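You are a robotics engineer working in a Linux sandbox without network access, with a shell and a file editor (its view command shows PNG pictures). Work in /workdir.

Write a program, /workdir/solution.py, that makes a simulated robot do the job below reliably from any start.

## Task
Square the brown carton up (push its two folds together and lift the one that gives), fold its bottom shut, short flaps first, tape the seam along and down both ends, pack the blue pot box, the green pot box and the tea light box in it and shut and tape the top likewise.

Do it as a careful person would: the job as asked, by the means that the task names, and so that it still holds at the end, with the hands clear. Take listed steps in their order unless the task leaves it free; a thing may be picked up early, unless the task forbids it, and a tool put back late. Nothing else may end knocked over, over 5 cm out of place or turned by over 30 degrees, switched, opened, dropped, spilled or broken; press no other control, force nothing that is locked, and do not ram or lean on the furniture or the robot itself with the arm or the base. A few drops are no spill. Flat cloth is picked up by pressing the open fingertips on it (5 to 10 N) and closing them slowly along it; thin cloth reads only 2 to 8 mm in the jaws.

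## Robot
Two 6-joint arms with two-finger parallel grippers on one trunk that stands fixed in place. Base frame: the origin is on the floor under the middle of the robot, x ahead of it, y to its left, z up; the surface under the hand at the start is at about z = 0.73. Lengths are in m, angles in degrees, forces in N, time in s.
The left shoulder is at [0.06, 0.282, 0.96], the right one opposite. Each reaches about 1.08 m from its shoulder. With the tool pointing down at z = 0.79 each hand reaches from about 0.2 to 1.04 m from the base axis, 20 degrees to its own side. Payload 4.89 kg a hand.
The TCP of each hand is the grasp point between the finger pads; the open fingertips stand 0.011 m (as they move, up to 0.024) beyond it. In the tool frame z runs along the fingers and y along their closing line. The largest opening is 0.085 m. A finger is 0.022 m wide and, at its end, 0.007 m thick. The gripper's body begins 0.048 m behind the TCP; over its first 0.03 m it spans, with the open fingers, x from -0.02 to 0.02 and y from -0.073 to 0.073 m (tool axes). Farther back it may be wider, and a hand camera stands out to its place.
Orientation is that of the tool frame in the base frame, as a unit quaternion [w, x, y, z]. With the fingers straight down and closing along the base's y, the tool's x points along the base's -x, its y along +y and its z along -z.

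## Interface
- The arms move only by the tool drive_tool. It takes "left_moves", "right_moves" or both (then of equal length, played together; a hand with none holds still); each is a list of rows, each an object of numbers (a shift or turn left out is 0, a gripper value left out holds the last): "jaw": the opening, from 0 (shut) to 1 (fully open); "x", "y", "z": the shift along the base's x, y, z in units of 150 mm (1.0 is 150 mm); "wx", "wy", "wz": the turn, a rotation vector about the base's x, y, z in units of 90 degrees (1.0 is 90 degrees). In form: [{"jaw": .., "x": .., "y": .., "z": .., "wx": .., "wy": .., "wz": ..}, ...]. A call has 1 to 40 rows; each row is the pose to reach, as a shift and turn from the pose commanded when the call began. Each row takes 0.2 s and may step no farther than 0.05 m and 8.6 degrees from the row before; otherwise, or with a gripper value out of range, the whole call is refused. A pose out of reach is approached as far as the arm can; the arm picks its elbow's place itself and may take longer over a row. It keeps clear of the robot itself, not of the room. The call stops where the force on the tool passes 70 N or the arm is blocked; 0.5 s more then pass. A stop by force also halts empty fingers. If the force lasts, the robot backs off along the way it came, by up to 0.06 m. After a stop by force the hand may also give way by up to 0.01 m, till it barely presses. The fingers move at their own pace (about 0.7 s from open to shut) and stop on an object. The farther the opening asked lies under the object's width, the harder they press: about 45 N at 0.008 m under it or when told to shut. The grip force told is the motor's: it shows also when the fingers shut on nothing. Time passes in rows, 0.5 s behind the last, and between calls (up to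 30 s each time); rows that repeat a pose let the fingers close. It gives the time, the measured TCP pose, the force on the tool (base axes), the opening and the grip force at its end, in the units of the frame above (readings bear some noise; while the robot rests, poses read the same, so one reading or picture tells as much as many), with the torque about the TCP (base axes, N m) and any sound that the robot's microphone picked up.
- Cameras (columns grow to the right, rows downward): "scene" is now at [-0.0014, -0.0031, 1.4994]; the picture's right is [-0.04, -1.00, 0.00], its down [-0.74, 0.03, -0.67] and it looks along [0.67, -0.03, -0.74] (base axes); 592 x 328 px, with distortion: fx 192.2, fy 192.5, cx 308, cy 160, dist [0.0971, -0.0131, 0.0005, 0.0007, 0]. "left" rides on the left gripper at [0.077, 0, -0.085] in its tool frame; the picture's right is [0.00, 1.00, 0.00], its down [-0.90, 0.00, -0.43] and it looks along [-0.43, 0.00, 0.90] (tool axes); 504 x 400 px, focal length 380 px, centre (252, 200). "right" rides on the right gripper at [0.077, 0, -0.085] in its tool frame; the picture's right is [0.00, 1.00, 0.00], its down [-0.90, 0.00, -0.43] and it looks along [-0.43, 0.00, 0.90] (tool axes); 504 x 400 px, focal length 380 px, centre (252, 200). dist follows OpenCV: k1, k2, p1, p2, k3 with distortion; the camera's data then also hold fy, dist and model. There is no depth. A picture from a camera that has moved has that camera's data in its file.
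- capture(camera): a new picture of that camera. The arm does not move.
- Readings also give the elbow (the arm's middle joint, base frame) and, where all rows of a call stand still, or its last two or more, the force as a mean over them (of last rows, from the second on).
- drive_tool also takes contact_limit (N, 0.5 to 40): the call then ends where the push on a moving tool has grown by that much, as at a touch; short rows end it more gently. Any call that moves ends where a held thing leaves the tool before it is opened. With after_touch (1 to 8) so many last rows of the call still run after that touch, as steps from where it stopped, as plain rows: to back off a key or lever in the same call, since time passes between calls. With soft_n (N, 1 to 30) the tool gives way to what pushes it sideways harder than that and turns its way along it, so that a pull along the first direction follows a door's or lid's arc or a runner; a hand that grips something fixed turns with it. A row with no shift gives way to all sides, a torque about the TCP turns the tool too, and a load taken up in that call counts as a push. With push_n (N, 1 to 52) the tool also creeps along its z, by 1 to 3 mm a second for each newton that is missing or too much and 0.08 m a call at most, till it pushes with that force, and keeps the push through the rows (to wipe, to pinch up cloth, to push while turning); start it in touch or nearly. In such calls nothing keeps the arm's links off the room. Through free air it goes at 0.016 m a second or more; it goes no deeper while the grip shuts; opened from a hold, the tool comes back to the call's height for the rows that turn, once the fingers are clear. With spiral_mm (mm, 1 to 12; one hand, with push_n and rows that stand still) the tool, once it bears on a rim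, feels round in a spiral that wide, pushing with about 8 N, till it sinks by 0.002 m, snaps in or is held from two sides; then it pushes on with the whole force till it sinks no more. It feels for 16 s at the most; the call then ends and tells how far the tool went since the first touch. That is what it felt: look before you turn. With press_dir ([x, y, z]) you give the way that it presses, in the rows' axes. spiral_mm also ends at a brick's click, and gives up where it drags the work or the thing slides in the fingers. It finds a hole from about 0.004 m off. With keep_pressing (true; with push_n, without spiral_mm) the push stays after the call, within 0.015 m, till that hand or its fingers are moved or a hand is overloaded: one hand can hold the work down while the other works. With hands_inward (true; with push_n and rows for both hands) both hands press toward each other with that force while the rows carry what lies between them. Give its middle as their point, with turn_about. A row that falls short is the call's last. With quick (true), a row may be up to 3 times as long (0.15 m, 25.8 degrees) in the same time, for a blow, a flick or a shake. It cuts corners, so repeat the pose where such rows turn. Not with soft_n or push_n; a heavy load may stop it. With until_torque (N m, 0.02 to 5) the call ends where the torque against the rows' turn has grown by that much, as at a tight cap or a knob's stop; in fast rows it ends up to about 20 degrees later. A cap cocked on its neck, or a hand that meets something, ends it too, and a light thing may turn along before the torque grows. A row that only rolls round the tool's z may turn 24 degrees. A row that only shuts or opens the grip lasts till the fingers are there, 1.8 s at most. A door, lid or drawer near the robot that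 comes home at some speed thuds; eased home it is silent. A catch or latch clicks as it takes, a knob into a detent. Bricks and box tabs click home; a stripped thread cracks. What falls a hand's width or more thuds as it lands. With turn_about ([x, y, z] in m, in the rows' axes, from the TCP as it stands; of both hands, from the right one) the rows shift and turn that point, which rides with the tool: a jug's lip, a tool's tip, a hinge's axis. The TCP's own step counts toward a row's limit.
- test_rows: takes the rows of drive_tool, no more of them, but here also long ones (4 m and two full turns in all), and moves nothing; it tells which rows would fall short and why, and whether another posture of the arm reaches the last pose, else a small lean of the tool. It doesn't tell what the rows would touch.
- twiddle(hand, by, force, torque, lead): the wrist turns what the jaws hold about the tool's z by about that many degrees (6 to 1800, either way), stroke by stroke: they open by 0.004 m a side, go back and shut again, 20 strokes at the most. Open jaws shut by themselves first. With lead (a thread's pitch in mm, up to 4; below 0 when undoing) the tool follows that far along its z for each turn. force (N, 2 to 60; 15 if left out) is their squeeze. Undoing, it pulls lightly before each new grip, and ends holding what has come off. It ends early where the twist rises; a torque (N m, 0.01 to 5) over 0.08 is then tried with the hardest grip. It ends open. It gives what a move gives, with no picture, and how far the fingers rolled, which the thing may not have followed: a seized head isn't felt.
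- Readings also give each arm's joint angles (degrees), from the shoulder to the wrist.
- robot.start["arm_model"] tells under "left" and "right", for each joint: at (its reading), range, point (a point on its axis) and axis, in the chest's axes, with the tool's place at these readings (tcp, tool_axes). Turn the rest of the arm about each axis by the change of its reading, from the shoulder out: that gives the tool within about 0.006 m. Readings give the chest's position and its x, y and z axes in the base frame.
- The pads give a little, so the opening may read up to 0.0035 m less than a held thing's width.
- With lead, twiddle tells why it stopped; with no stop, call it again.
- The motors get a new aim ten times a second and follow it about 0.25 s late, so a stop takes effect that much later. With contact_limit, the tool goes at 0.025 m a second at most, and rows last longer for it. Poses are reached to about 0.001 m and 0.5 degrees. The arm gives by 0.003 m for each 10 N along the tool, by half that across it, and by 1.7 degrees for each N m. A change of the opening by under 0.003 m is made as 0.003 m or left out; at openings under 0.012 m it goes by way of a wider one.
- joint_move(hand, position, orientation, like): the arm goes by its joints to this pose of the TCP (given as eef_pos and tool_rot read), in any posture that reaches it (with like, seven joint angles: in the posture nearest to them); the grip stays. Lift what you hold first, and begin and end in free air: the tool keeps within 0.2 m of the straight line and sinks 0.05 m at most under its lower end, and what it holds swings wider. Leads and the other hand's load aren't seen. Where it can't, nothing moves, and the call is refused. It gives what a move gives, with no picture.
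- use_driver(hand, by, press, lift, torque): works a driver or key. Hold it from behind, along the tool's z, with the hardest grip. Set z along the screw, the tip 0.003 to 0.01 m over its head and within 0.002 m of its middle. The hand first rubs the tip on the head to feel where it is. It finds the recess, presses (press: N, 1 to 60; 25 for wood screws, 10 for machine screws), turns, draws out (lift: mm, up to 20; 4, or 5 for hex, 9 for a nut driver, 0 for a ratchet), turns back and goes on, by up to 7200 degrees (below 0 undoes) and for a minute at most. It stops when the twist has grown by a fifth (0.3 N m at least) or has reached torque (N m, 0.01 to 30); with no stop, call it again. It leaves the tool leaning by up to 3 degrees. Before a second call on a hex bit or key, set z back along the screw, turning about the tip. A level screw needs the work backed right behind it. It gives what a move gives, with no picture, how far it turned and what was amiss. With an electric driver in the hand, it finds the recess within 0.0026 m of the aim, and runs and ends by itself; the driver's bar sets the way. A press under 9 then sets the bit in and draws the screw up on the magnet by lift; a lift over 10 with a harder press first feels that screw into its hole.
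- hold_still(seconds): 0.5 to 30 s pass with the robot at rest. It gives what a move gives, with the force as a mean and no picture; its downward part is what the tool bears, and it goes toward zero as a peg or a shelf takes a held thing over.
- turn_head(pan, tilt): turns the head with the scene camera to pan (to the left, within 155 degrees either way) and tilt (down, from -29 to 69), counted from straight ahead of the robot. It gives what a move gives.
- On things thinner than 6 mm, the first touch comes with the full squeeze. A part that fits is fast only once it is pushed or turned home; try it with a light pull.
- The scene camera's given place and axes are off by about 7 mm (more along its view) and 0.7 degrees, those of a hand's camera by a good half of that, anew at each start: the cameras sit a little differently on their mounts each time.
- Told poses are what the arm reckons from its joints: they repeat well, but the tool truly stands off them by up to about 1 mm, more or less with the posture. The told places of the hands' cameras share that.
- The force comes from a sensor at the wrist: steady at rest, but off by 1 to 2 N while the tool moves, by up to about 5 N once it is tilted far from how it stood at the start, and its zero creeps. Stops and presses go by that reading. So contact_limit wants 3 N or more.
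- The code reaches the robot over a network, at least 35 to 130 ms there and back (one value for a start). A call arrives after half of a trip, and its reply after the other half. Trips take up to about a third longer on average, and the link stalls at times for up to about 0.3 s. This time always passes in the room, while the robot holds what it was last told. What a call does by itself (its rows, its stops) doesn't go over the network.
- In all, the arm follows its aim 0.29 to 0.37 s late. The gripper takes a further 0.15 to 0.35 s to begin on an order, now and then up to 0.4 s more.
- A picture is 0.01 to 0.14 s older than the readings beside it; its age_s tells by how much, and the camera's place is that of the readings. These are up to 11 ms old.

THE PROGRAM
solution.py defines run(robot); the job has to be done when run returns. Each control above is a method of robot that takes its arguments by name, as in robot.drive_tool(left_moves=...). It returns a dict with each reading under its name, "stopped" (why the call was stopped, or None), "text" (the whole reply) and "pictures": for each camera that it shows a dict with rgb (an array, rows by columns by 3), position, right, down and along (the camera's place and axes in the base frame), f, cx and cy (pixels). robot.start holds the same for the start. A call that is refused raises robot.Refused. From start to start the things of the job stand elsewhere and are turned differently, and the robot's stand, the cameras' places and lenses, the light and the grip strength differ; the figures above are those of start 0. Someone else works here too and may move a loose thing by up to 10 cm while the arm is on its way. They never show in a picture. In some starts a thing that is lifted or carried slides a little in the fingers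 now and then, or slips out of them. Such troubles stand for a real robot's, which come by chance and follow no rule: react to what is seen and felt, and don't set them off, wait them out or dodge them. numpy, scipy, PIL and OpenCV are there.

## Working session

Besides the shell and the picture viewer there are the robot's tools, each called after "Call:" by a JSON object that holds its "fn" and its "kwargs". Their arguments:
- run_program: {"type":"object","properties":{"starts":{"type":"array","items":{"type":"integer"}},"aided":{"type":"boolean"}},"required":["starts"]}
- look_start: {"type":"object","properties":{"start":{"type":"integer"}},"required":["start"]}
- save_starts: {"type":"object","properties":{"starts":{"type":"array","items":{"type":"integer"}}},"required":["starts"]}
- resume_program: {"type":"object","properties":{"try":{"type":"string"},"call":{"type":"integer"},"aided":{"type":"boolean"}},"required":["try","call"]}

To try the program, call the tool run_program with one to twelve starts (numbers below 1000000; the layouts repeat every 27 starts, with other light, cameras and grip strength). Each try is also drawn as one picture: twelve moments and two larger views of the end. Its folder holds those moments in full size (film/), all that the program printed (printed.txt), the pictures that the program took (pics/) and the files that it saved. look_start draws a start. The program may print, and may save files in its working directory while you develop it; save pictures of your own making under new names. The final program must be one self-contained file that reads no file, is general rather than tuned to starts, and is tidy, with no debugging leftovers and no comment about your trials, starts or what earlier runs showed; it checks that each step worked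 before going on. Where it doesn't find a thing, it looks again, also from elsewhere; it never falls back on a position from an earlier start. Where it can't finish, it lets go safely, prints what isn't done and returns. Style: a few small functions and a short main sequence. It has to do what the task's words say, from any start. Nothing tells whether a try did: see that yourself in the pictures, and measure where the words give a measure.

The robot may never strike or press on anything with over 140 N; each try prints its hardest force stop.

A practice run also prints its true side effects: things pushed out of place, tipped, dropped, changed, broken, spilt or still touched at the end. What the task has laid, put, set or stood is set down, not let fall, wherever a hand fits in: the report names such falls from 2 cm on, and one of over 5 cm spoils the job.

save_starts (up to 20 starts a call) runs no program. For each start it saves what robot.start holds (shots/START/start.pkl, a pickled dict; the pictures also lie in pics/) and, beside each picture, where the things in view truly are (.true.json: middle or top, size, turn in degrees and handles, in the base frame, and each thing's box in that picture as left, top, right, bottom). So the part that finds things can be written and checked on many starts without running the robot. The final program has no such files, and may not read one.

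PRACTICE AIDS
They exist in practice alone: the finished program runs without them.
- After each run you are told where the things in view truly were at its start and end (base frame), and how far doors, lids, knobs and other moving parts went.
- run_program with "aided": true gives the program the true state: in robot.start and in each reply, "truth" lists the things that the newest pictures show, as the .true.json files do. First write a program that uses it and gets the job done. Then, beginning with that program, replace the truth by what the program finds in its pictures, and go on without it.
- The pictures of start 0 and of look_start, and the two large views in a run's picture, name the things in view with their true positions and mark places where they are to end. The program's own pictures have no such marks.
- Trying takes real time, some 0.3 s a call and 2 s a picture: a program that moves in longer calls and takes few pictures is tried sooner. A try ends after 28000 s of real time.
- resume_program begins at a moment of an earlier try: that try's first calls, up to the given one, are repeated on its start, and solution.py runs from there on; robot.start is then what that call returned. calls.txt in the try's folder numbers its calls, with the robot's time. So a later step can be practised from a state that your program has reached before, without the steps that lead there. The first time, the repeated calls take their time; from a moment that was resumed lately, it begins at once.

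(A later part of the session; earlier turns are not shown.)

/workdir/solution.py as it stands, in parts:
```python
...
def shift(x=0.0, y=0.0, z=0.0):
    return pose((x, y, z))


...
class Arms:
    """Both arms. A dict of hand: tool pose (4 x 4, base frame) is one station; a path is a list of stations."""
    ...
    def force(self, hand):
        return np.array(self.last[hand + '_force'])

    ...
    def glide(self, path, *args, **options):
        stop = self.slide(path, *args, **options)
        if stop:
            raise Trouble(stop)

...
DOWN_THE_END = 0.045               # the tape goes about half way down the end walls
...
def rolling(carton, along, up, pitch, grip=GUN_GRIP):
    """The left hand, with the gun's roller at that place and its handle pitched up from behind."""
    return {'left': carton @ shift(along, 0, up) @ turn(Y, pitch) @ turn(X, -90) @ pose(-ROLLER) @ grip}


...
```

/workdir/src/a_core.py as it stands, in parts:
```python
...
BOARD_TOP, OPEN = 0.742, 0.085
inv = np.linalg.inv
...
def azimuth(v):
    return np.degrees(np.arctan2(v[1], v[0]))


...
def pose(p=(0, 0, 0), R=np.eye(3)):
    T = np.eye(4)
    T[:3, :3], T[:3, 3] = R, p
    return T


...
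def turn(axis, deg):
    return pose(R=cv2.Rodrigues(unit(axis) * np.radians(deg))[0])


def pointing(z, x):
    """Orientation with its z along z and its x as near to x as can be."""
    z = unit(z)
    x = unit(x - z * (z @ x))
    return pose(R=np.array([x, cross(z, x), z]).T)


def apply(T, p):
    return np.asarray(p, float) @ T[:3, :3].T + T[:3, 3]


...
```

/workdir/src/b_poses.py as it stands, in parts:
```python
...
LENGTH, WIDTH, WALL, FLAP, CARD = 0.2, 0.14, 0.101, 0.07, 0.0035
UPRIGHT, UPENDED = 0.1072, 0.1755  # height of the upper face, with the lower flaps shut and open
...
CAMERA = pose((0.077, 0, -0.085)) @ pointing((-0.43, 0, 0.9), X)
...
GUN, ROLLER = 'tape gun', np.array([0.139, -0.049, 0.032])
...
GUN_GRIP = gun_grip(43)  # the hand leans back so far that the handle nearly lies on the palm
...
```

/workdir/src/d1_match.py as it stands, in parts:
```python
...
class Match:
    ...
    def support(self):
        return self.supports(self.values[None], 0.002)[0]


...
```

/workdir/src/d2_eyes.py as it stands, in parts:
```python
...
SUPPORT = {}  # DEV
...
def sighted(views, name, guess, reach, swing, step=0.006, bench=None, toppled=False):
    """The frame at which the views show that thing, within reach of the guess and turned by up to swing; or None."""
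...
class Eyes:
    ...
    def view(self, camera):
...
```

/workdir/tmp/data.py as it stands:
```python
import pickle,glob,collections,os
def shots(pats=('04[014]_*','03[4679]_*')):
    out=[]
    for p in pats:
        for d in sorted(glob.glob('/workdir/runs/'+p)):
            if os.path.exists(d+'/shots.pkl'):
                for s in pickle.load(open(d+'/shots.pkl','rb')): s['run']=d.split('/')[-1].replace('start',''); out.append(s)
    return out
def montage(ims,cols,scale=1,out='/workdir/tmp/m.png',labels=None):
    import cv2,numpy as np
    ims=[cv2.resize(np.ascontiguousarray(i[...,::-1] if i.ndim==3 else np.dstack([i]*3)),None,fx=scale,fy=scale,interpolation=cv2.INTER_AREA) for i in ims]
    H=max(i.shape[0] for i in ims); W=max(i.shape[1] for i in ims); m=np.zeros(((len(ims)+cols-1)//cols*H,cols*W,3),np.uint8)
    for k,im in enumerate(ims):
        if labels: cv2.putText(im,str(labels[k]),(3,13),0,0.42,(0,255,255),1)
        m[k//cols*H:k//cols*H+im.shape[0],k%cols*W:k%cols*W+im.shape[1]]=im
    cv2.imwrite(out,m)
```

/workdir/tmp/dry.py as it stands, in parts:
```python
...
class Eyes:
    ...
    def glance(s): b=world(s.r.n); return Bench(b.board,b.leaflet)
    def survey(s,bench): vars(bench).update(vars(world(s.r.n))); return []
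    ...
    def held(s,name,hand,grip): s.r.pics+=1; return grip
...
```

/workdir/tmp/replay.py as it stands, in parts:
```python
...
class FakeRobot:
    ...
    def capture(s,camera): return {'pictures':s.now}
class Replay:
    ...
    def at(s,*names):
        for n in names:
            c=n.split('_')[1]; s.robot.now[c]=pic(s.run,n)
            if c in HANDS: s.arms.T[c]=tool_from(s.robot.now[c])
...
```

View /workdir/tmp/m.png

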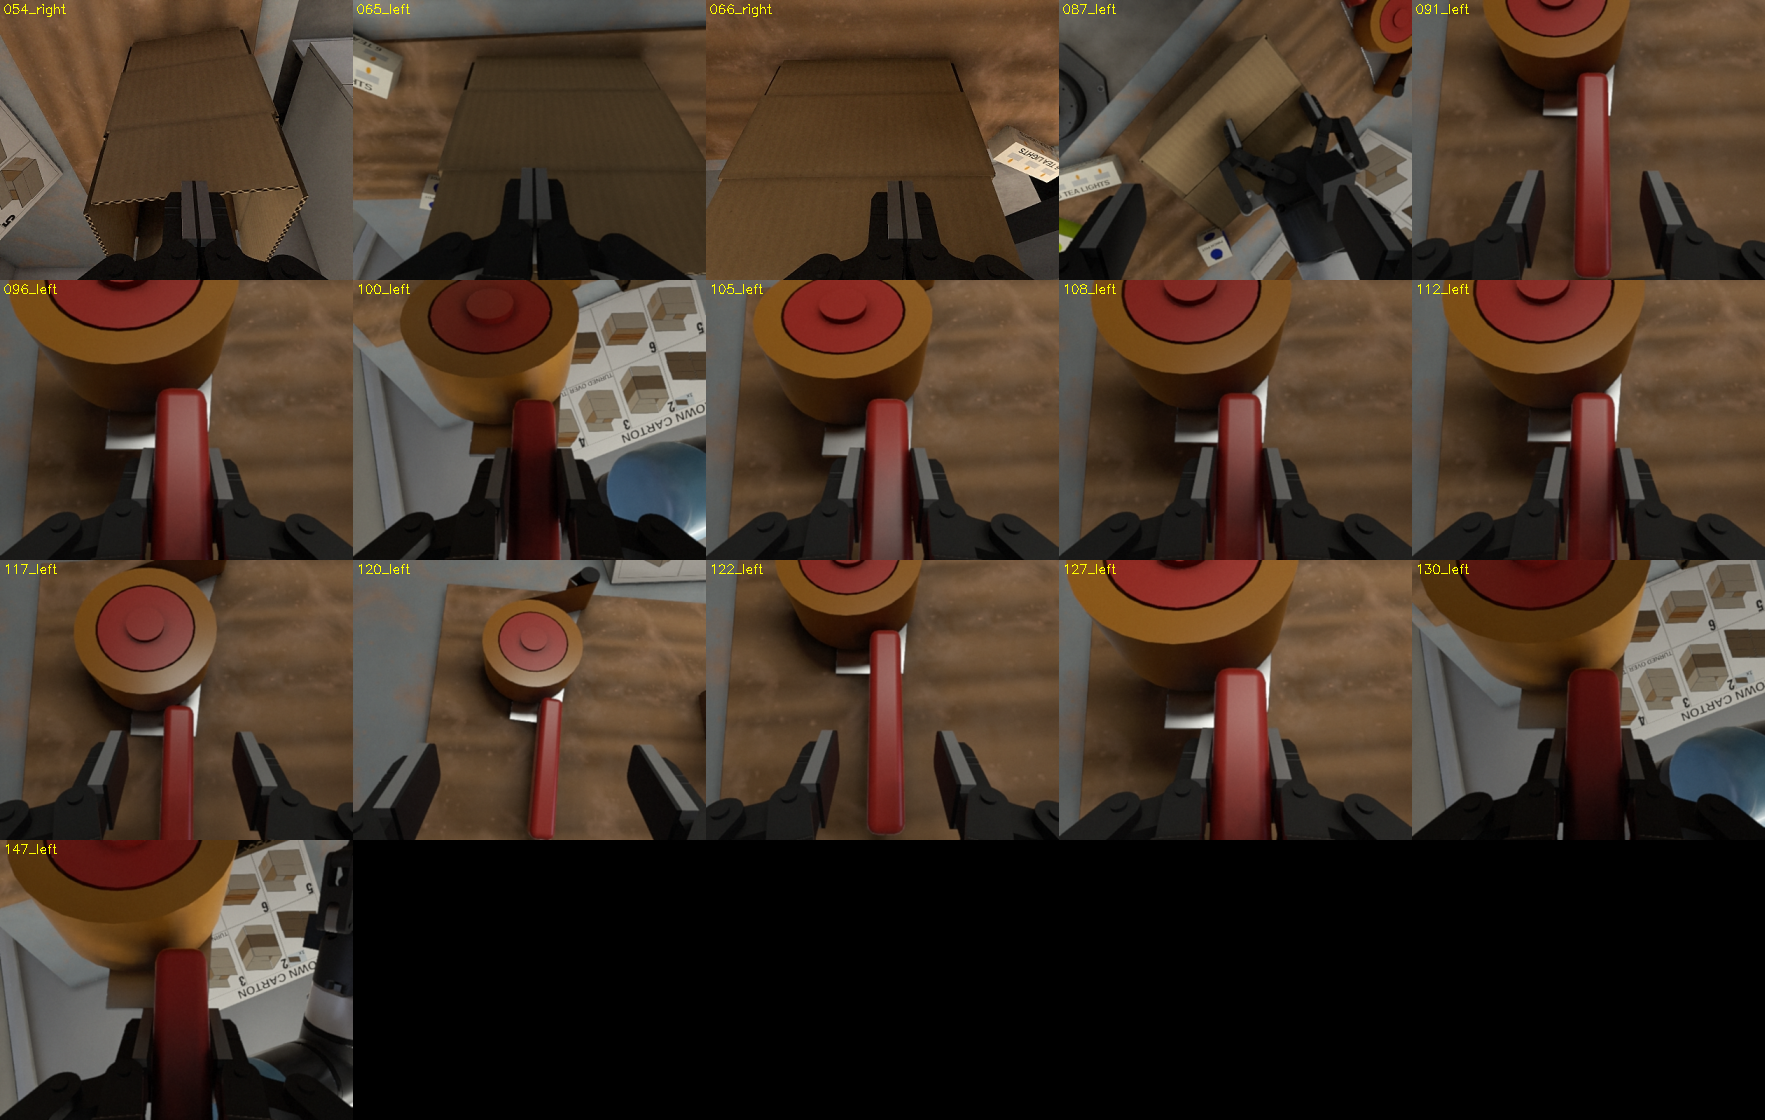

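View /workdir/runs/061_start182/film.png

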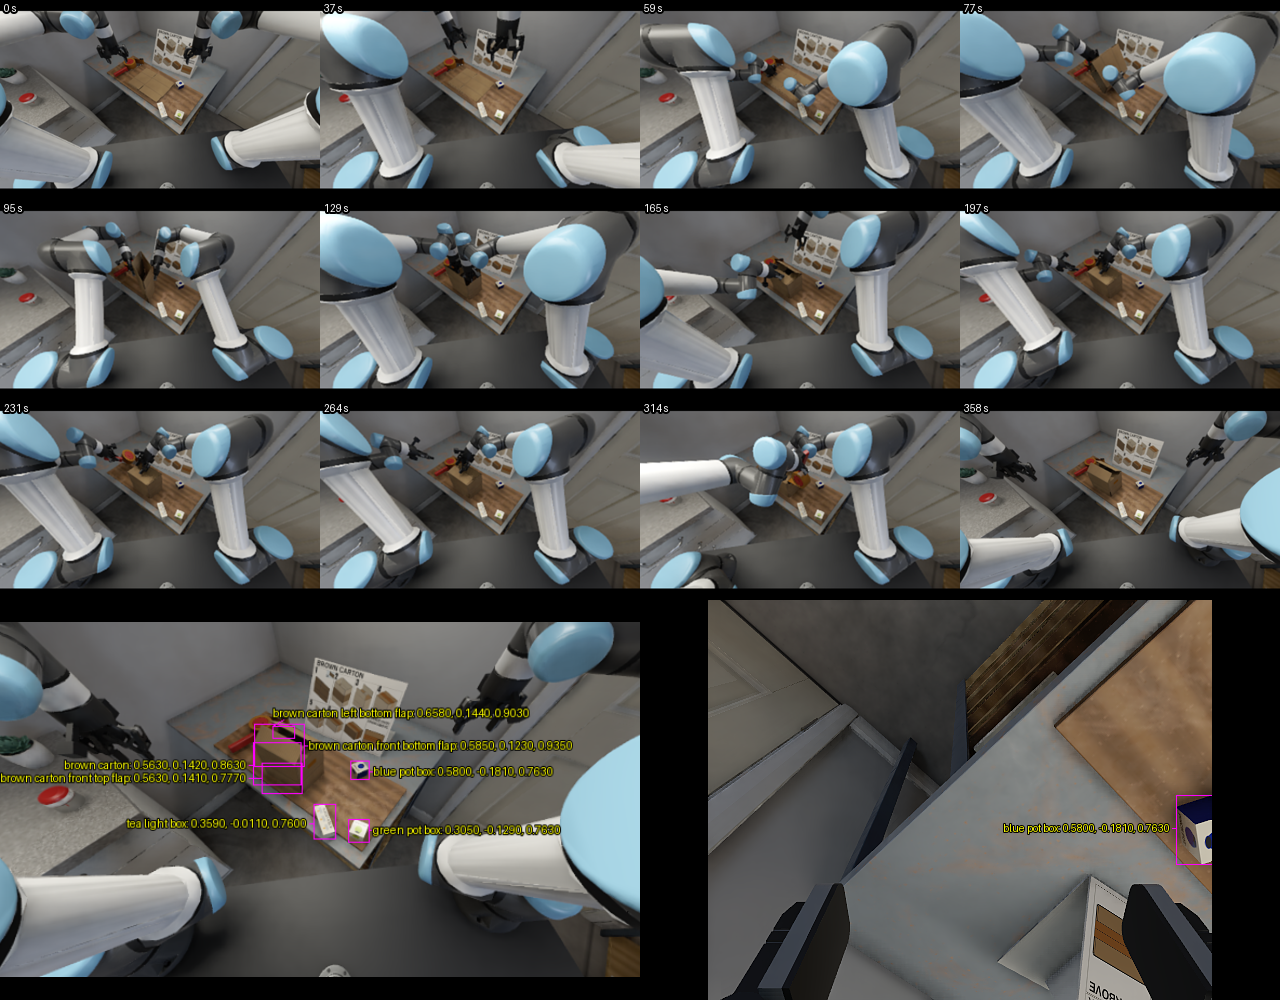

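```bash
cd /workdir; export OMP_NUM_THREADS=1 OPENBLAS_NUM_THREADS=1; cat > tmp/t23.py <<'EOF'
exec(open('/workdir/tmp/replay.py').read())
R=Replay('061_start182'); R.at('001_scene'); b=R.eyes.glance()
R.at('005_left','006_right'); print(R.eyes.survey(b)); 
print('board',b.board[:3,3],azimuth(b.board[:3,0]))
R.arms.T['right']=pose((0.45,-0.45,1.05))@pointing(-Z,-X)
R.at('087_left'); cam=R.arms.T['left']@CAMERA; p=cam[:3,3]+0.32*cam[:3,2]; print('looked at',p)
c=sighted([R.eyes.view('left')],'shut carton',pose((*p[:2],BOARD_TOP+UPENDED))@turn(Z,49),0.05,25); print('carton',c[:3,3],azimuth(c[:3,0]),SUPPORT['shut carton'].support())
print('front wall',apply(c,(0,WIDTH/2+CARD/2,0)),apply(c,(0,-WIDTH/2,0)))
R.arms.w['left']=0.021
for n in ('096_left','100_left','105_left','108_left','112_left','127_left','130_left','147_left'):
    R.at(n); g=R.eyes.held(GUN,'left',GUN_GRIP); print(n,g is not None,SUPPORT[GUN].values,round(SUPPORT[GUN].support(),2), 'roller in carton', apply(inv(c)@R.arms.T['left']@inv(g if g is not None else GUN_GRIP),ROLLER), 'nominal', apply(inv(c)@R.arms.T['left']@inv(GUN_GRIP),ROLLER))
EOF
python3 tmp/t23.py; ls runs/061_start182/film
```

```text
[]
board [0.647 0.057 0.742] 45.11631988807916
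looked at [0.594 0.095 0.917]
carton [0.598 0.09  0.917] 43.308085643271376 0.45647058901579485
front wall [0.549 0.143 0.917] [0.646 0.039 0.917]
096_left True [-0.002 -0.     5.083] 0.57 roller in carton [ 0.259 -0.185 -0.076] nominal [ 0.259 -0.185 -0.058]
100_left True [-0.013  0.019 12.927] 0.57 roller in carton [-0.149 -0.05  -0.036] nominal [-0.152  0.016 -0.029]
105_left True [-0.013  0.019 13.469] 0.57 roller in carton [ 0.257 -0.186 -0.129] nominal [ 0.257 -0.184 -0.06 ]
108_left True [-0.01   0.019  4.56 ] 0.6 roller in carton [ 0.26  -0.191 -0.1  ] nominal [ 0.26  -0.185 -0.064]
112_left True [-0.007  0.02   0.434] 0.58 roller in carton [ 0.258 -0.191 -0.085] nominal [ 0.258 -0.184 -0.063]
127_left True [-0.002  0.001  3.482] 0.58 roller in carton [ 0.255 -0.192 -0.074] nominal [ 0.255 -0.191 -0.061]
130_left True [-0.002 -0.001  5.035] 0.56 roller in carton [-0.151 -0.002 -0.03 ] nominal [-0.151  0.015 -0.028]
147_left True [-0.002  0.001  3.591] 0.56 roller in carton [-0.1    0.025  0.007] nominal [-0.1    0.039  0.009]
00_0s.png
01_37s.png
02_59s.png
03_77s.png
04_95s.png
05_129s.png
06_165s.png
07_197s.png
08_231s.png
09_264s.png
10_314s.png
11_358s.png
```

```bash
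cd /workdir; cat build.sh; cat src/z_dev.py
```

```text
# build.sh dev | final
cd /workdir/src
case $1 in
dev) cat a_core.py b_poses.py c_plan.py d1_match.py d2_eyes.py e_steps.py z_dev.py;;
final) cat a_core.py b_poses.py c_plan.py d1_match.py d2_eyes.py e_steps.py | grep -v '# DEV';;
esac > ../solution.py
python3 -m py_compile ../solution.py && wc -l ../solution.py


# ---------------------------------------------------------------- DEV: logging
import pickle, traceback, sys
np.set_printoptions(precision=3, suppress=True, linewidth=220)


def off(A, B):
    D = inv(A) @ B
    return '[%.1f %.1f %.1f mm %.1f deg]' % (*(D[:3, 3] * 1000), azimuth(D[:3, 0]))


def tool_of(r, hand):
    return pose(r[hand + '_eef_pos'], Rotation.from_quat(np.roll(r[hand + '_tool_rot'], -1)).as_matrix())


def nearest_yaw(T, guess, period):
    if guess is None:
        return T
    d = azimuth(T[:3, 0]) - azimuth(guess[:3, 0])
    return T @ turn(Z, wrap(d, period) - d)


def true_frame(shape, K, guess):
    if shape in BOXES:
        t = K.get(shape)
        return t and nearest_yaw(pose(np.array(t['centre']) - [0, 0, BOXES[shape][2] / 2]) @ turn(Z, t['yaw']), guess, 180 if 'tea' in shape else 90)
    if shape == 'tape gun':
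        t = K.get('red tape gun')
        return t and pose([*t['centre'][:2], t['centre'][2] - GUN_AXIS]) @ turn(Z, t['yaw'])
    if shape == 'flat carton':
        t = K.get('brown carton inside')
        return t and pose([*t['top'][:2], 0.742]) @ turn(Z, t['yaw']) @ shift(0.07, 0.045) @ turn(Z, 180)
    c = lambda n: np.array(K[n]['centre']) if n in K else None
    f, b, l, r = (c('brown carton' + n) for n in ('', ' back wall', ' left wall', ' right wall'))
    pairs = [(p, q) for p, q in ((f, b), (l, r)) if p is not None and q is not None]
    if not pairs:
        return None
    mid = np.mean([p + q for p, q in pairs], axis=0) / 2
    g = azimuth(guess[:3, 0])
    yaws = [wrap(azimuth(p - q) + (90 if p is f else 0) - g, 180) for p, q in pairs]
    return pose([*mid[:2], guess[2, 3]]) @ turn(Z, g + yaws[-1])


def gun_grip2(lean, up):
    return shift(-0.065, -0.018, GUN_AXIS + up) @ turn(Y, -lean) @ pointing(-Z, X)


def true_gun_grip(t, tool):
    from scipy.optimize import least_squares
    G = lambda x: shift(x[1], 0, x[2]) @ gun_grip2(x[0], 0.003)
    def res(x):
        T = tool @ inv(G(x))
        return np.r_[apply(T, (0, 0, GUN_AXIS)) - t['centre'], apply(T, (-0.093, -0.018, GUN_AXIS)) - t['handles'][0], 0.001 * (np.degrees(np.arccos(T[2, 2])) - t['tilt']), x[2] * 0.5]
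    return G(least_squares(res, [45, 0, 0], x_scale=[1, 0.001, 0.001]).x)


def inspect_ends(job):
    c, blocks = job.bench.carton, job.bench.blocks(True)
    for s in (1, -1):
        point, stand = apply(c, (0.1 * s, 0, -0.03)), job.stand()
        views = [{h: viewing(point, -c[:3, :3] @ [s * cosd(a), sind(a), 0] * slant - Z, d, heading(b))} for h in HANDS for slant in (1.0, 0.7) for a in (0, 25, -25)
                 for d in (0.3, 0.24) for b in range(0, 360, 45)]
        def cost(v):
            (h, q), = angles(v).items()
            other = [arm_balls(o, stand[o]) for o in HANDS if o != h]
            return abs(q - stand[h]).max() / 100 + 3 * (-(v[h] @ CAMERA)[2, 2]) - 200 * min(ENOUGH, *margins({h: q}, blocks, {}, OPEN, other))
        v = min(views, key=cost)
        job.travel(v, 0.085)
        job.arms.robot.capture(camera=next(iter(v)))
        job.rest(v)


def carton_state(K):
    return ' '.join('%s=%s' % (''.join(w[0] for w in n.split()[2:]), t['now']) for n, t in sorted(K.items()) if 'carton' in n and 'now' in t)


LOG, NOTES, STATES, JOBS = [], [], [], []


def log(*words):
    LOG.append(' '.join(map(str, words)))


INJECT, BUDGET = (), {}


def inject(logged, tag, kw):
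    """Practice only: let go of the held thing somewhere on its way, to try the recovery."""
    job = JOBS[0]
    for hand, (name, _) in job.arms.held.items():
        rows = kw.get(hand + '_moves')
        kind = 'box' if name in BOXES and 'pack' in tag else 'taping' if name == GUN and 'rip' in job.arms.sounds and 'snap' not in job.arms.sounds else 'gun' if name == GUN else None
        if not rows or kind not in INJECT:
            continue
        dice = np.random.default_rng(int(logged.start['pictures']['scene']['rgb'].sum()) + len(BUDGET))
        left = BUDGET.setdefault((kind, name), dice.uniform(*{'box': (0.08, 0.55), 'taping': (0.0, 0.3), 'gun': (0.1, 2.4)}[kind]))
        way = np.cumsum(norm(np.diff([[0, 0, 0]] + [[r['x'], r['y'], r['z']] for r in rows], axis=0), axis=1)) * 0.15
        BUDGET[kind, name] -= way[-1]
        if way[-1] > left >= 0:
            k = min(len(rows), int(np.searchsorted(way, left)) + 2)
            for key in [key for key in kw if key.endswith('_moves')]:
                kw[key] = [dict(r) for r in kw[key][:k]]
            for r in kw[hand + '_moves'][-2:]:
                r['jaw'] = min(1, (job.arms.width(hand) + 0.02) / 0.085)
            kw.pop('contact_limit', None)
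            NOTES.append('%d:INJ %s' % (logged.n + 1, name[:4]))
            return True


class Logged:
    def __init__(self, robot):
        self.r, self.start, self.Refused, self.n, self.last, self.shots = robot, robot.start, robot.Refused, globals().get('FIRST', 0), robot.start, []

    def __getattr__(self, name):
        def call(**kw):
            st = [f.name for f in traceback.extract_stack()]
            tag = '>'.join(x for x in st[st.index('run') + 2:-1] if x not in ('glide', 'slide', '_drive', 'swing', 'persist', '<lambda>', '<listcomp>', 'call', 'step', 'view', 'spy'))
            fake = name == 'drive_tool' and INJECT and JOBS and inject(self, tag, kw)
            out = getattr(self.r, name)(**kw)
            if fake:
                out = dict(self.r.hold_still(seconds=0.8), stopped='row 1 (injected): the held thing left the tool')
                self.n += 1
            self.n += 1
            if name == 'capture':
                t = out.get('truth') or []
                K = {x['name']: x for x in (t['things'] if isinstance(t, dict) else t)}
                log('%3d %s %s  %s' % (self.n, tag, kw['camera'], carton_state(K)))
                fr, ctx = sys._getframe(), {}
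                while fr:
                    if fr.f_code.co_name in ('find', 'held'):
                        ctx = dict(shape=fr.f_locals['name'], guess=fr.f_locals.get('guess'), grip=fr.f_locals.get('grip'))
                    fr = fr.f_back
                self.shots.append(dict(ctx, n=self.n, tag=tag, camera=kw['camera'], pic=out['pictures'][kw['camera']], truth=K,
                                       reading={k: v for k, v in self.last.items() if k not in ('pictures', 'truth', 'arm_model')}))
                return out
            self.last = out
            hands = [h for h in HANDS if h + '_moves' in kw] or HANDS
            heard = [l for l in out['text'].splitlines() if 'heard' in l]
            short = ' '.join(l for l in out['text'].splitlines() if 'reach' in l)
            if short or out['stopped'] and 'left the tool' not in out['stopped']:
                NOTES.append('%d:stop' % self.n)
            log('%3d t%.0f %s x%d %s %s %s' % (self.n, out['time_s'], tag, len(kw.get(hands[0] + '_moves', [])), ' '.join(
                '%s p%s F%s w%.4f g%.0f' % (h[0].upper(), np.array(out[h + '_eef_pos']), np.round(out[h + '_force'], 1), out[h + '_grip_width'], out[h + '_grip_force'])
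                for h in hands), 'STOP ' + out['stopped'] if out['stopped'] else short, ' '.join(heard)))
            return out
        return call


def spied(method):
    plain = getattr(Eyes, method)

    def spy(eyes, *args):
        n, name = len(eyes.robot.shots), args[0]
        SUPPORT.clear()
        found = plain(eyes, *args)
        K = {k: v for s in eyes.robot.shots[n:] for k, v in s['truth'].items()}
        if method == 'survey':
            log('   => missing', found, {k: round(float(m.support()), 2) for k, m in SUPPORT.items()})
            NOTES.extend(found)
        elif found is None:
            log('   =>', name, 'NOT FOUND')
            NOTES.append('%d:no %s' % (eyes.robot.n, name))
        else:
            m, true = SUPPORT[name], None
            if method == 'find':
                true = true_frame(name, K, found)
                tilt = ' tilt %.0f (%s)' % (np.degrees(np.arccos(min(1, found[2, 2]))), K.get(name, {}).get('tilt')) if name in BOXES else ''
                log('   =>', name, 'sup %.2f' % m.support(), 'moved', off(args[1], found), 'error', true is not None and off(true, found), tilt, m.values[3:] if 'carton' in name else '')
            else:
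                if name == GUN and 'red tape gun' in K:
                    true = true_gun_grip(K['red tape gun'], tool_of(eyes.robot.last, 'left'))
                log('   => held', name, 'sup %.2f' % m.support(), m.values * [1000, 1000, 1], true is not None and 1000 * (apply(true @ inv(found), ROLLER) - ROLLER + [0, 0, 0.0022]))
        return found
    setattr(Eyes, method, spy)


for _name in ('survey', 'find', 'held'):
    spied(_name)
plain_run = run


def recorded(name):
    plain = getattr(Job, name)

    def step(job, *args):
        JOBS[:] = [job]
        state = {k: v for k, v in vars(job).items() if k not in ('arms', 'eyes', 'robot')}
        state = dict(state, bench=job.bench and vars(job.bench), opening=job.opening and vars(job.opening))
        STATES.append((job.robot.n, name, args, pickle.dumps((state, job.eyes.mounts, job.arms.held))))
        try:
            return plain(job, *args)
        except Trouble as e:
            log(traceback.format_exc(limit=-4))
            NOTES.append('%d:%s' % (job.robot.n, e))
            raise
    setattr(Job, name, step)


for _name in ('survey', 'square_up', 'fold_short_flaps', 'fold_long_flaps', 'tape', 'turn_over', 'spread_long_flaps', 'pack', 'carry', 'let_go'):
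    recorded(_name)


def restored(robot, blob):
    state, mounts, held = pickle.loads(blob)
    job = Job(robot)
    vars(job).update(state)
    job.eyes.mounts, job.arms.held = mounts, held
    job.bench = Bench(None, None)
    vars(job.bench).update(state['bench'])
    job.opening = Opening(1, 30)
    vars(job.opening).update(state['opening'] or {})
    return job


def run(robot):
    logged = Logged(robot)
    try:
        plain_run(logged)
    except Exception:
        print(traceback.format_exc(limit=-3))
    logged.capture(camera='scene')
    print('; '.join(dict.fromkeys(NOTES))[:600])
    open('log.txt', 'w').write('\n'.join(LOG) + '\n')
    pickle.dump(logged.shots, open('shots.pkl', 'wb'))
    pickle.dump(STATES, open('states.pkl', 'wb'))
```

```bash
cd /workdir
bash build.sh dev && cat >> solution.py <<'EOF'


FIRST = 105
def plain_run(robot):
    arms = Arms(robot)
    def where():
        K = {}
        for cam in ('scene', 'right'):
            t = robot.capture(camera=cam).get('truth') or []
            K.update({x['name']: x for x in (t['things'] if isinstance(t, dict) else t)})
        print({n[12:]: (t['centre'], t['yaw']) for n, t in K.items() if n in ('brown carton', 'brown carton back wall', 'brown carton left wall', 'brown carton right wall')})
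    print('R', arms.force('right'), 'L', arms.force('left'))
    where()
    c = pose((0.598, 0.09, BOARD_TOP + UPENDED)) @ turn(Z, 43.3)
    grip = shift(-0.002, 0, -0.001) @ GUN_GRIP @ turn(Y, 5)
    for s in [-0.135, *np.arange(-0.122, -0.09, 0.003)]:
        arms.glide([rolling(c, s, -DOWN_THE_END, 70, grip)] * 3)
        print('%.3f' % s, 'L', c[:3, :3].T @ arms.force('left'), 'R', c[:3, :3].T @ arms.force('right'))
    where()
EOF
python3 -m py_compile solution.py
```

```text
1780 ../solution.py
```

Call:
{"fn": "resume_program", "kwargs": {"try": "061_start182", "call": 105, "aided": true}}

```text
start 182: the program ran to its end; ended at 293 s after 3 calls; force stops 0; side effects: carton back bottom is still touched; carton front bottom is still touched; tape gun is still touched; picture: runs/062_start182/film.png
truly, at the start (base frame, m): blue pot box middle [0.58, -0.181, 0.763], turned -159.0 degrees; brown carton inside top [0.658, 0.142, 0.815], turned -134.0 degrees; green pot box middle [0.305, -0.129, 0.763], turned 59.0 degrees; tea light box middle [0.359, -0.011, 0.76], turned 13.0 degrees; brown carton left bottom flap middle [0.652, 0.19, 0.75], turned to 0.0 degrees (shut 90.0, open 0.0); brown carton front bottom flap middle [0.629, 0.171, 0.744], turned to 0.0 degrees (shut 90.0, open 0.0); brown carton back bottom flap middle [0.531, 0.071, 0.753], turned to 0.0 degrees (shut 90.0, open 0.0); brown carton left wall middle [0.711, 0.132, 0.75], turned to 2.0 degrees (shut 90.0, open 0.0); brown carton right bottom flap middle [0.512, 0.047, 0.746], turned to -0.0 degrees (shut 90.0, open 0.0); packing board middle [0.649, 0.054, 0.736], turned -134.0 degrees; brown carton back wall middle [0.593, 0.011, 0.753], turned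 to 178.0 degrees (shut 90.0, open 0.0); brown carton right top flap middle [0.63, -0.068, 0.746], turned to -0.0 degrees (shut 90.0, open 0.0); brown carton back top flap middle [0.654, -0.05, 0.753], turned to 0.0 degrees (shut 90.0, open 0.0); brown carton right wall middle [0.571, -0.011, 0.746], turned to 2.0 degrees (shut 90.0, open 0.0); brown carton left top flap middle [0.77, 0.075, 0.75], turned to 0.0 degrees (shut 90.0, open 0.0); brown carton front top flap middle [0.752, 0.051, 0.744], turned to 0.0 degrees (shut 90.0, open 0.0)
truly, at the end (base frame, m): brown carton middle [0.552, 0.144, 0.863], turned -136.0 degrees; blue pot box middle [0.58, -0.181, 0.763], turned -159.0 degrees; green pot box middle [0.305, -0.129, 0.763], turned 59.0 degrees; tea light box middle [0.359, -0.011, 0.76], turned 13.0 degrees; brown carton left bottom flap middle [0.647, 0.138, 0.903], turned to 102.0 degrees (shut 90.0, open 0.0); brown carton front bottom flap middle [0.576, 0.119, 0.919], turned to 82.6 degrees (shut 90.0, open 0.0); brown carton back bottom flap middle [0.622, 0.062, 0.918], turned to 83.7 degrees (shut 90.0, open 0.0); brown carton left wall middle [0.673, 0.16, 0.863], turned to 87.2 degrees (shut 90.0, open 0.0); red tape gun middle [0.421, -0.077, 1.003], turned 44.0 degrees; brown carton back wall middle [0.646, 0.036, 0.863], turned to 92.8 degrees (shut 90.0, open 0.0); brown carton right wall middle [0.526, 0.02, 0.863], turned to 87.2 degrees (shut 90.0, open 0.0); packing board middle [0.649, 0.054, 0.736], turned -134.0 degrees; brown carton right top flap middle [0.526, 0.02, 0.781], turned to 0.1 degrees (shut 90.0, open 0.0); carton leaflet middle [0.868, -0.182, 0.863], turned -126.0 degrees
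truly, parts that move: brown carton left bottom flap turns from 90 (shut) to 0 (open) degrees: 0 at the start, 0 to 172 on the way, 102 at the end; brown carton front bottom flap turns from 90 (shut) to 0 (open) degrees: 0 at the start, 0 to 90.7 on the way, 82.6 at the end; brown carton back bottom flap turns from 90 (shut) to 0 (open) degrees: 0 at the start, 0 to 90.6 on the way, 83.7 at the end; brown carton left wall turns from 90 (shut) to 0 (open) degrees: 2 at the start, 2 to 135 on the way, 87.2 at the end; brown carton right bottom flap turns from 90 (shut) to 0 (open) degrees: -0 at the start, -0 to 172 on the way, 99.7 at the end; brown carton back wall turns from 90 (shut) to 0 (open) degrees: 178 at the start, 45 to 178 on the way, 92.8 at the end; brown carton right top flap turns from 90 (shut) to 0 (open) degrees: -0 at the start, -0 to 0.1 on the way, 0.1 at the end; brown carton back top flap turns from 90 (shut) to 0 (open) degrees: 0 at the start, 0 to 1.7 on the way, 0.9 at the end
R [1.5 0.4 5.3] L [-1.4 -1.  -3.7]
Traceback (most recent call last):
  File "solution.py", line 1773, in run
    plain_run(logged)
    ~~~~~~~~~^^^^^^^^
  File "solution.py", line 1793, in plain_run
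    where()
    ~~~~~^^
  File "solution.py", line 1791, in where
    print({n[12:]: (t['centre'], t['yaw']) for n, t in K.items() if n in ('brown carton', 'brown carton back wall', 'brown carton left wall', 'brown carton right wall')})
                                 ~^^^^^^^
KeyError: 'yaw'
```

```bash
cd /workdir; sed -i "s/(t\['centre'\], t\['yaw'\]) for n, t in K.items() if n in ('brown carton', 'brown carton back wall'/t['centre'] for n, t in K.items() if n in ('brown carton', 'brown carton back wall'/" solution.py; tail -18 solution.py
```

```text
FIRST = 105
def plain_run(robot):
    arms = Arms(robot)
    def where():
        K = {}
        for cam in ('scene', 'right'):
            t = robot.capture(camera=cam).get('truth') or []
            K.update({x['name']: x for x in (t['things'] if isinstance(t, dict) else t)})
        print({n[12:]: t['centre'] for n, t in K.items() if n in ('brown carton', 'brown carton back wall', 'brown carton left wall', 'brown carton right wall')})
    print('R', arms.force('right'), 'L', arms.force('left'))
    where()
    c = pose((0.598, 0.09, BOARD_TOP + UPENDED)) @ turn(Z, 43.3)
    grip = shift(-0.002, 0, -0.001) @ GUN_GRIP @ turn(Y, 5)
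    for s in [-0.135, *np.arange(-0.122, -0.09, 0.003)]:
        arms.glide([rolling(c, s, -DOWN_THE_END, 70, grip)] * 3)
        print('%.3f' % s, 'L', c[:3, :3].T @ arms.force('left'), 'R', c[:3, :3].T @ arms.force('right'))
    where()
```

Call:
{"fn": "resume_program", "kwargs": {"try": "061_start182", "call": 105, "aided": true}}

```text
start 182: the program ran to its end; ended at 309 s after 17 calls; force stops 0; side effects: carton back bottom is still touched; carton front bottom is still touched; tape gun is still touched; picture: runs/063_start182/film.png
truly, at the start (base frame, m): blue pot box middle [0.58, -0.181, 0.763], turned -159.0 degrees; brown carton inside top [0.658, 0.142, 0.815], turned -134.0 degrees; green pot box middle [0.305, -0.129, 0.763], turned 59.0 degrees; tea light box middle [0.359, -0.011, 0.76], turned 13.0 degrees; brown carton left bottom flap middle [0.652, 0.19, 0.75], turned to 0.0 degrees (shut 90.0, open 0.0); brown carton front bottom flap middle [0.629, 0.171, 0.744], turned to 0.0 degrees (shut 90.0, open 0.0); brown carton back bottom flap middle [0.531, 0.071, 0.753], turned to 0.0 degrees (shut 90.0, open 0.0); brown carton left wall middle [0.711, 0.132, 0.75], turned to 2.0 degrees (shut 90.0, open 0.0); brown carton right bottom flap middle [0.512, 0.047, 0.746], turned to -0.0 degrees (shut 90.0, open 0.0); packing board middle [0.649, 0.054, 0.736], turned -134.0 degrees; brown carton back wall middle [0.593, 0.011, 0.753], turned to 178.0 degrees (shut 90.0, open 0.0); brown carton right top flap middle [0.63, -0.068, 0.746], turned to -0.0 degrees (shut 90.0, open 0.0); brown carton back top flap middle [0.654, -0.05, 0.753], turned to 0.0 degrees (shut 90.0, open 0.0); brown carton right wall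 middle [0.571, -0.011, 0.746], turned to 2.0 degrees (shut 90.0, open 0.0); brown carton left top flap middle [0.77, 0.075, 0.75], turned to 0.0 degrees (shut 90.0, open 0.0); brown carton front top flap middle [0.752, 0.051, 0.744], turned to 0.0 degrees (shut 90.0, open 0.0)
truly, at the end (base frame, m): brown carton middle [0.565, 0.154, 0.863], turned -134.0 degrees; blue pot box middle [0.58, -0.181, 0.763], turned -159.0 degrees; brown carton inside top [0.616, 0.104, 0.908], turned -134.0 degrees; green pot box middle [0.305, -0.129, 0.763], turned 59.0 degrees; tea light box middle [0.359, -0.011, 0.76], turned 13.0 degrees; brown carton front bottom flap middle [0.59, 0.129, 0.919], turned to 81.8 degrees (shut 90.0, open 0.0); brown carton left bottom flap middle [0.661, 0.151, 0.903], turned to 101.9 degrees (shut 90.0, open 0.0); brown carton back bottom flap middle [0.639, 0.075, 0.918], turned to 83.7 degrees (shut 90.0, open 0.0); red tape gun middle [0.462, -0.04, 0.988], turned 47.0 degrees; brown carton right bottom flap middle [0.569, 0.054, 0.904], turned to 99.6 degrees (shut 90.0, open 0.0); brown carton left wall middle [0.686, 0.175, 0.863], turned to 88.3 degrees (shut 90.0, open 0.0); brown carton back wall middle [0.665, 0.051, 0.863], turned to 91.7 degrees (shut 90.0, open 0.0); brown carton right wall middle [0.544, 0.029, 0.863], turned to 88.3 degrees (shut 90.0, open 0.0); brown carton front top flap middle [0.565, 0.153, 0.777], turned to 0.4 degrees (shut 90.0, open 0.0); brown carton right top flap middle [0.544, 0.029, 0.781], turned to 0.1 degrees (shut 90.0, open 0.0); packing board middle [0.649, 0.054, 0.736], turned -134.0 degrees
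truly, parts that move: brown carton left bottom flap turns from 90 (shut) to 0 (open) degrees: 0 at the start, 0 to 102 on the way, 101.9 at the end; brown carton front bottom flap turns from 90 (shut) to 0 (open) degrees: 0 at the start, 0 to 82.6 on the way, 81.8 at the end; brown carton back bottom flap turns from 90 (shut) to 0 (open) degrees: 0 at the start, 0 to 83.7 on the way, 83.7 at the end; brown carton left wall turns from 90 (shut) to 0 (open) degrees: 2 at the start, 2 to 88.9 on the way, 88.3 at the end; brown carton right bottom flap turns from 90 (shut) to 0 (open) degrees: -0 at the start, -0 to 99.6 on the way, 99.6 at the end; brown carton back wall turns from 90 (shut) to 0 (open) degrees: 178 at the start, 91.1 to 178 on the way, 91.7 at the end; brown carton right top flap turns from 90 (shut) to 0 (open) degrees: -0 at the start, -0 to 0.1 on the way, 0.1 at the end; brown carton back top flap turns from 90 (shut) to 0 (open) degrees: 0 at the start, 0 to 0 on the way, 0 at the end
R [1.5 0.4 5.3] L [-1.4 -1.  -3.7]
{'': [0.552, 0.144, 0.863], ' left wall': [0.673, 0.16, 0.863], ' back wall': [0.646, 0.036, 0.863], ' right wall': [0.526, 0.02, 0.863]}
-0.135 L [-1.418  0.099 -4.1  ] R [ 1.16  -0.956  5.1  ]
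-0.122 L [-2.056  0.151 -3.5  ] R [ 1.362 -0.596  5.4  ]
-0.119 L [-1.846  0.228 -3.9  ] R [ 1.297 -0.81   5.2  ]
-0.116 L [-3.979  0.589 -3.8  ] R [ 1.717 -0.656  5.1  ]
-0.113 L [-6.532  0.797 -3.7  ] R [ 3.212 -0.966  4.9  ]
-0.110 L [-7.351 -0.218 -4.   ] R [ 3.983 -0.731  5.   ]
-0.107 L [-7.222  0.21  -4.   ] R [ 4.266 -0.722  4.9  ]
-0.104 L [-7.869  0.545 -4.1  ] R [ 4.125 -0.726  4.8  ]
-0.101 L [-7.359  0.065 -3.9  ] R [ 4.052 -0.658  4.8  ]
-0.098 L [-7.008  0.146 -4.3  ] R [ 3.838 -0.594  4.7  ]
-0.095 L [-7.513  0.484 -4.6  ] R [ 4.33  -0.508  4.8  ]
-0.092 L [-7.076  0.073 -4.3  ] R [ 4.116 -0.444  4.5  ]
{'': [0.565, 0.154, 0.863], ' left wall': [0.686, 0.175, 0.863], ' back wall': [0.665, 0.051, 0.863], ' right wall': [0.544, 0.029, 0.863]}
```

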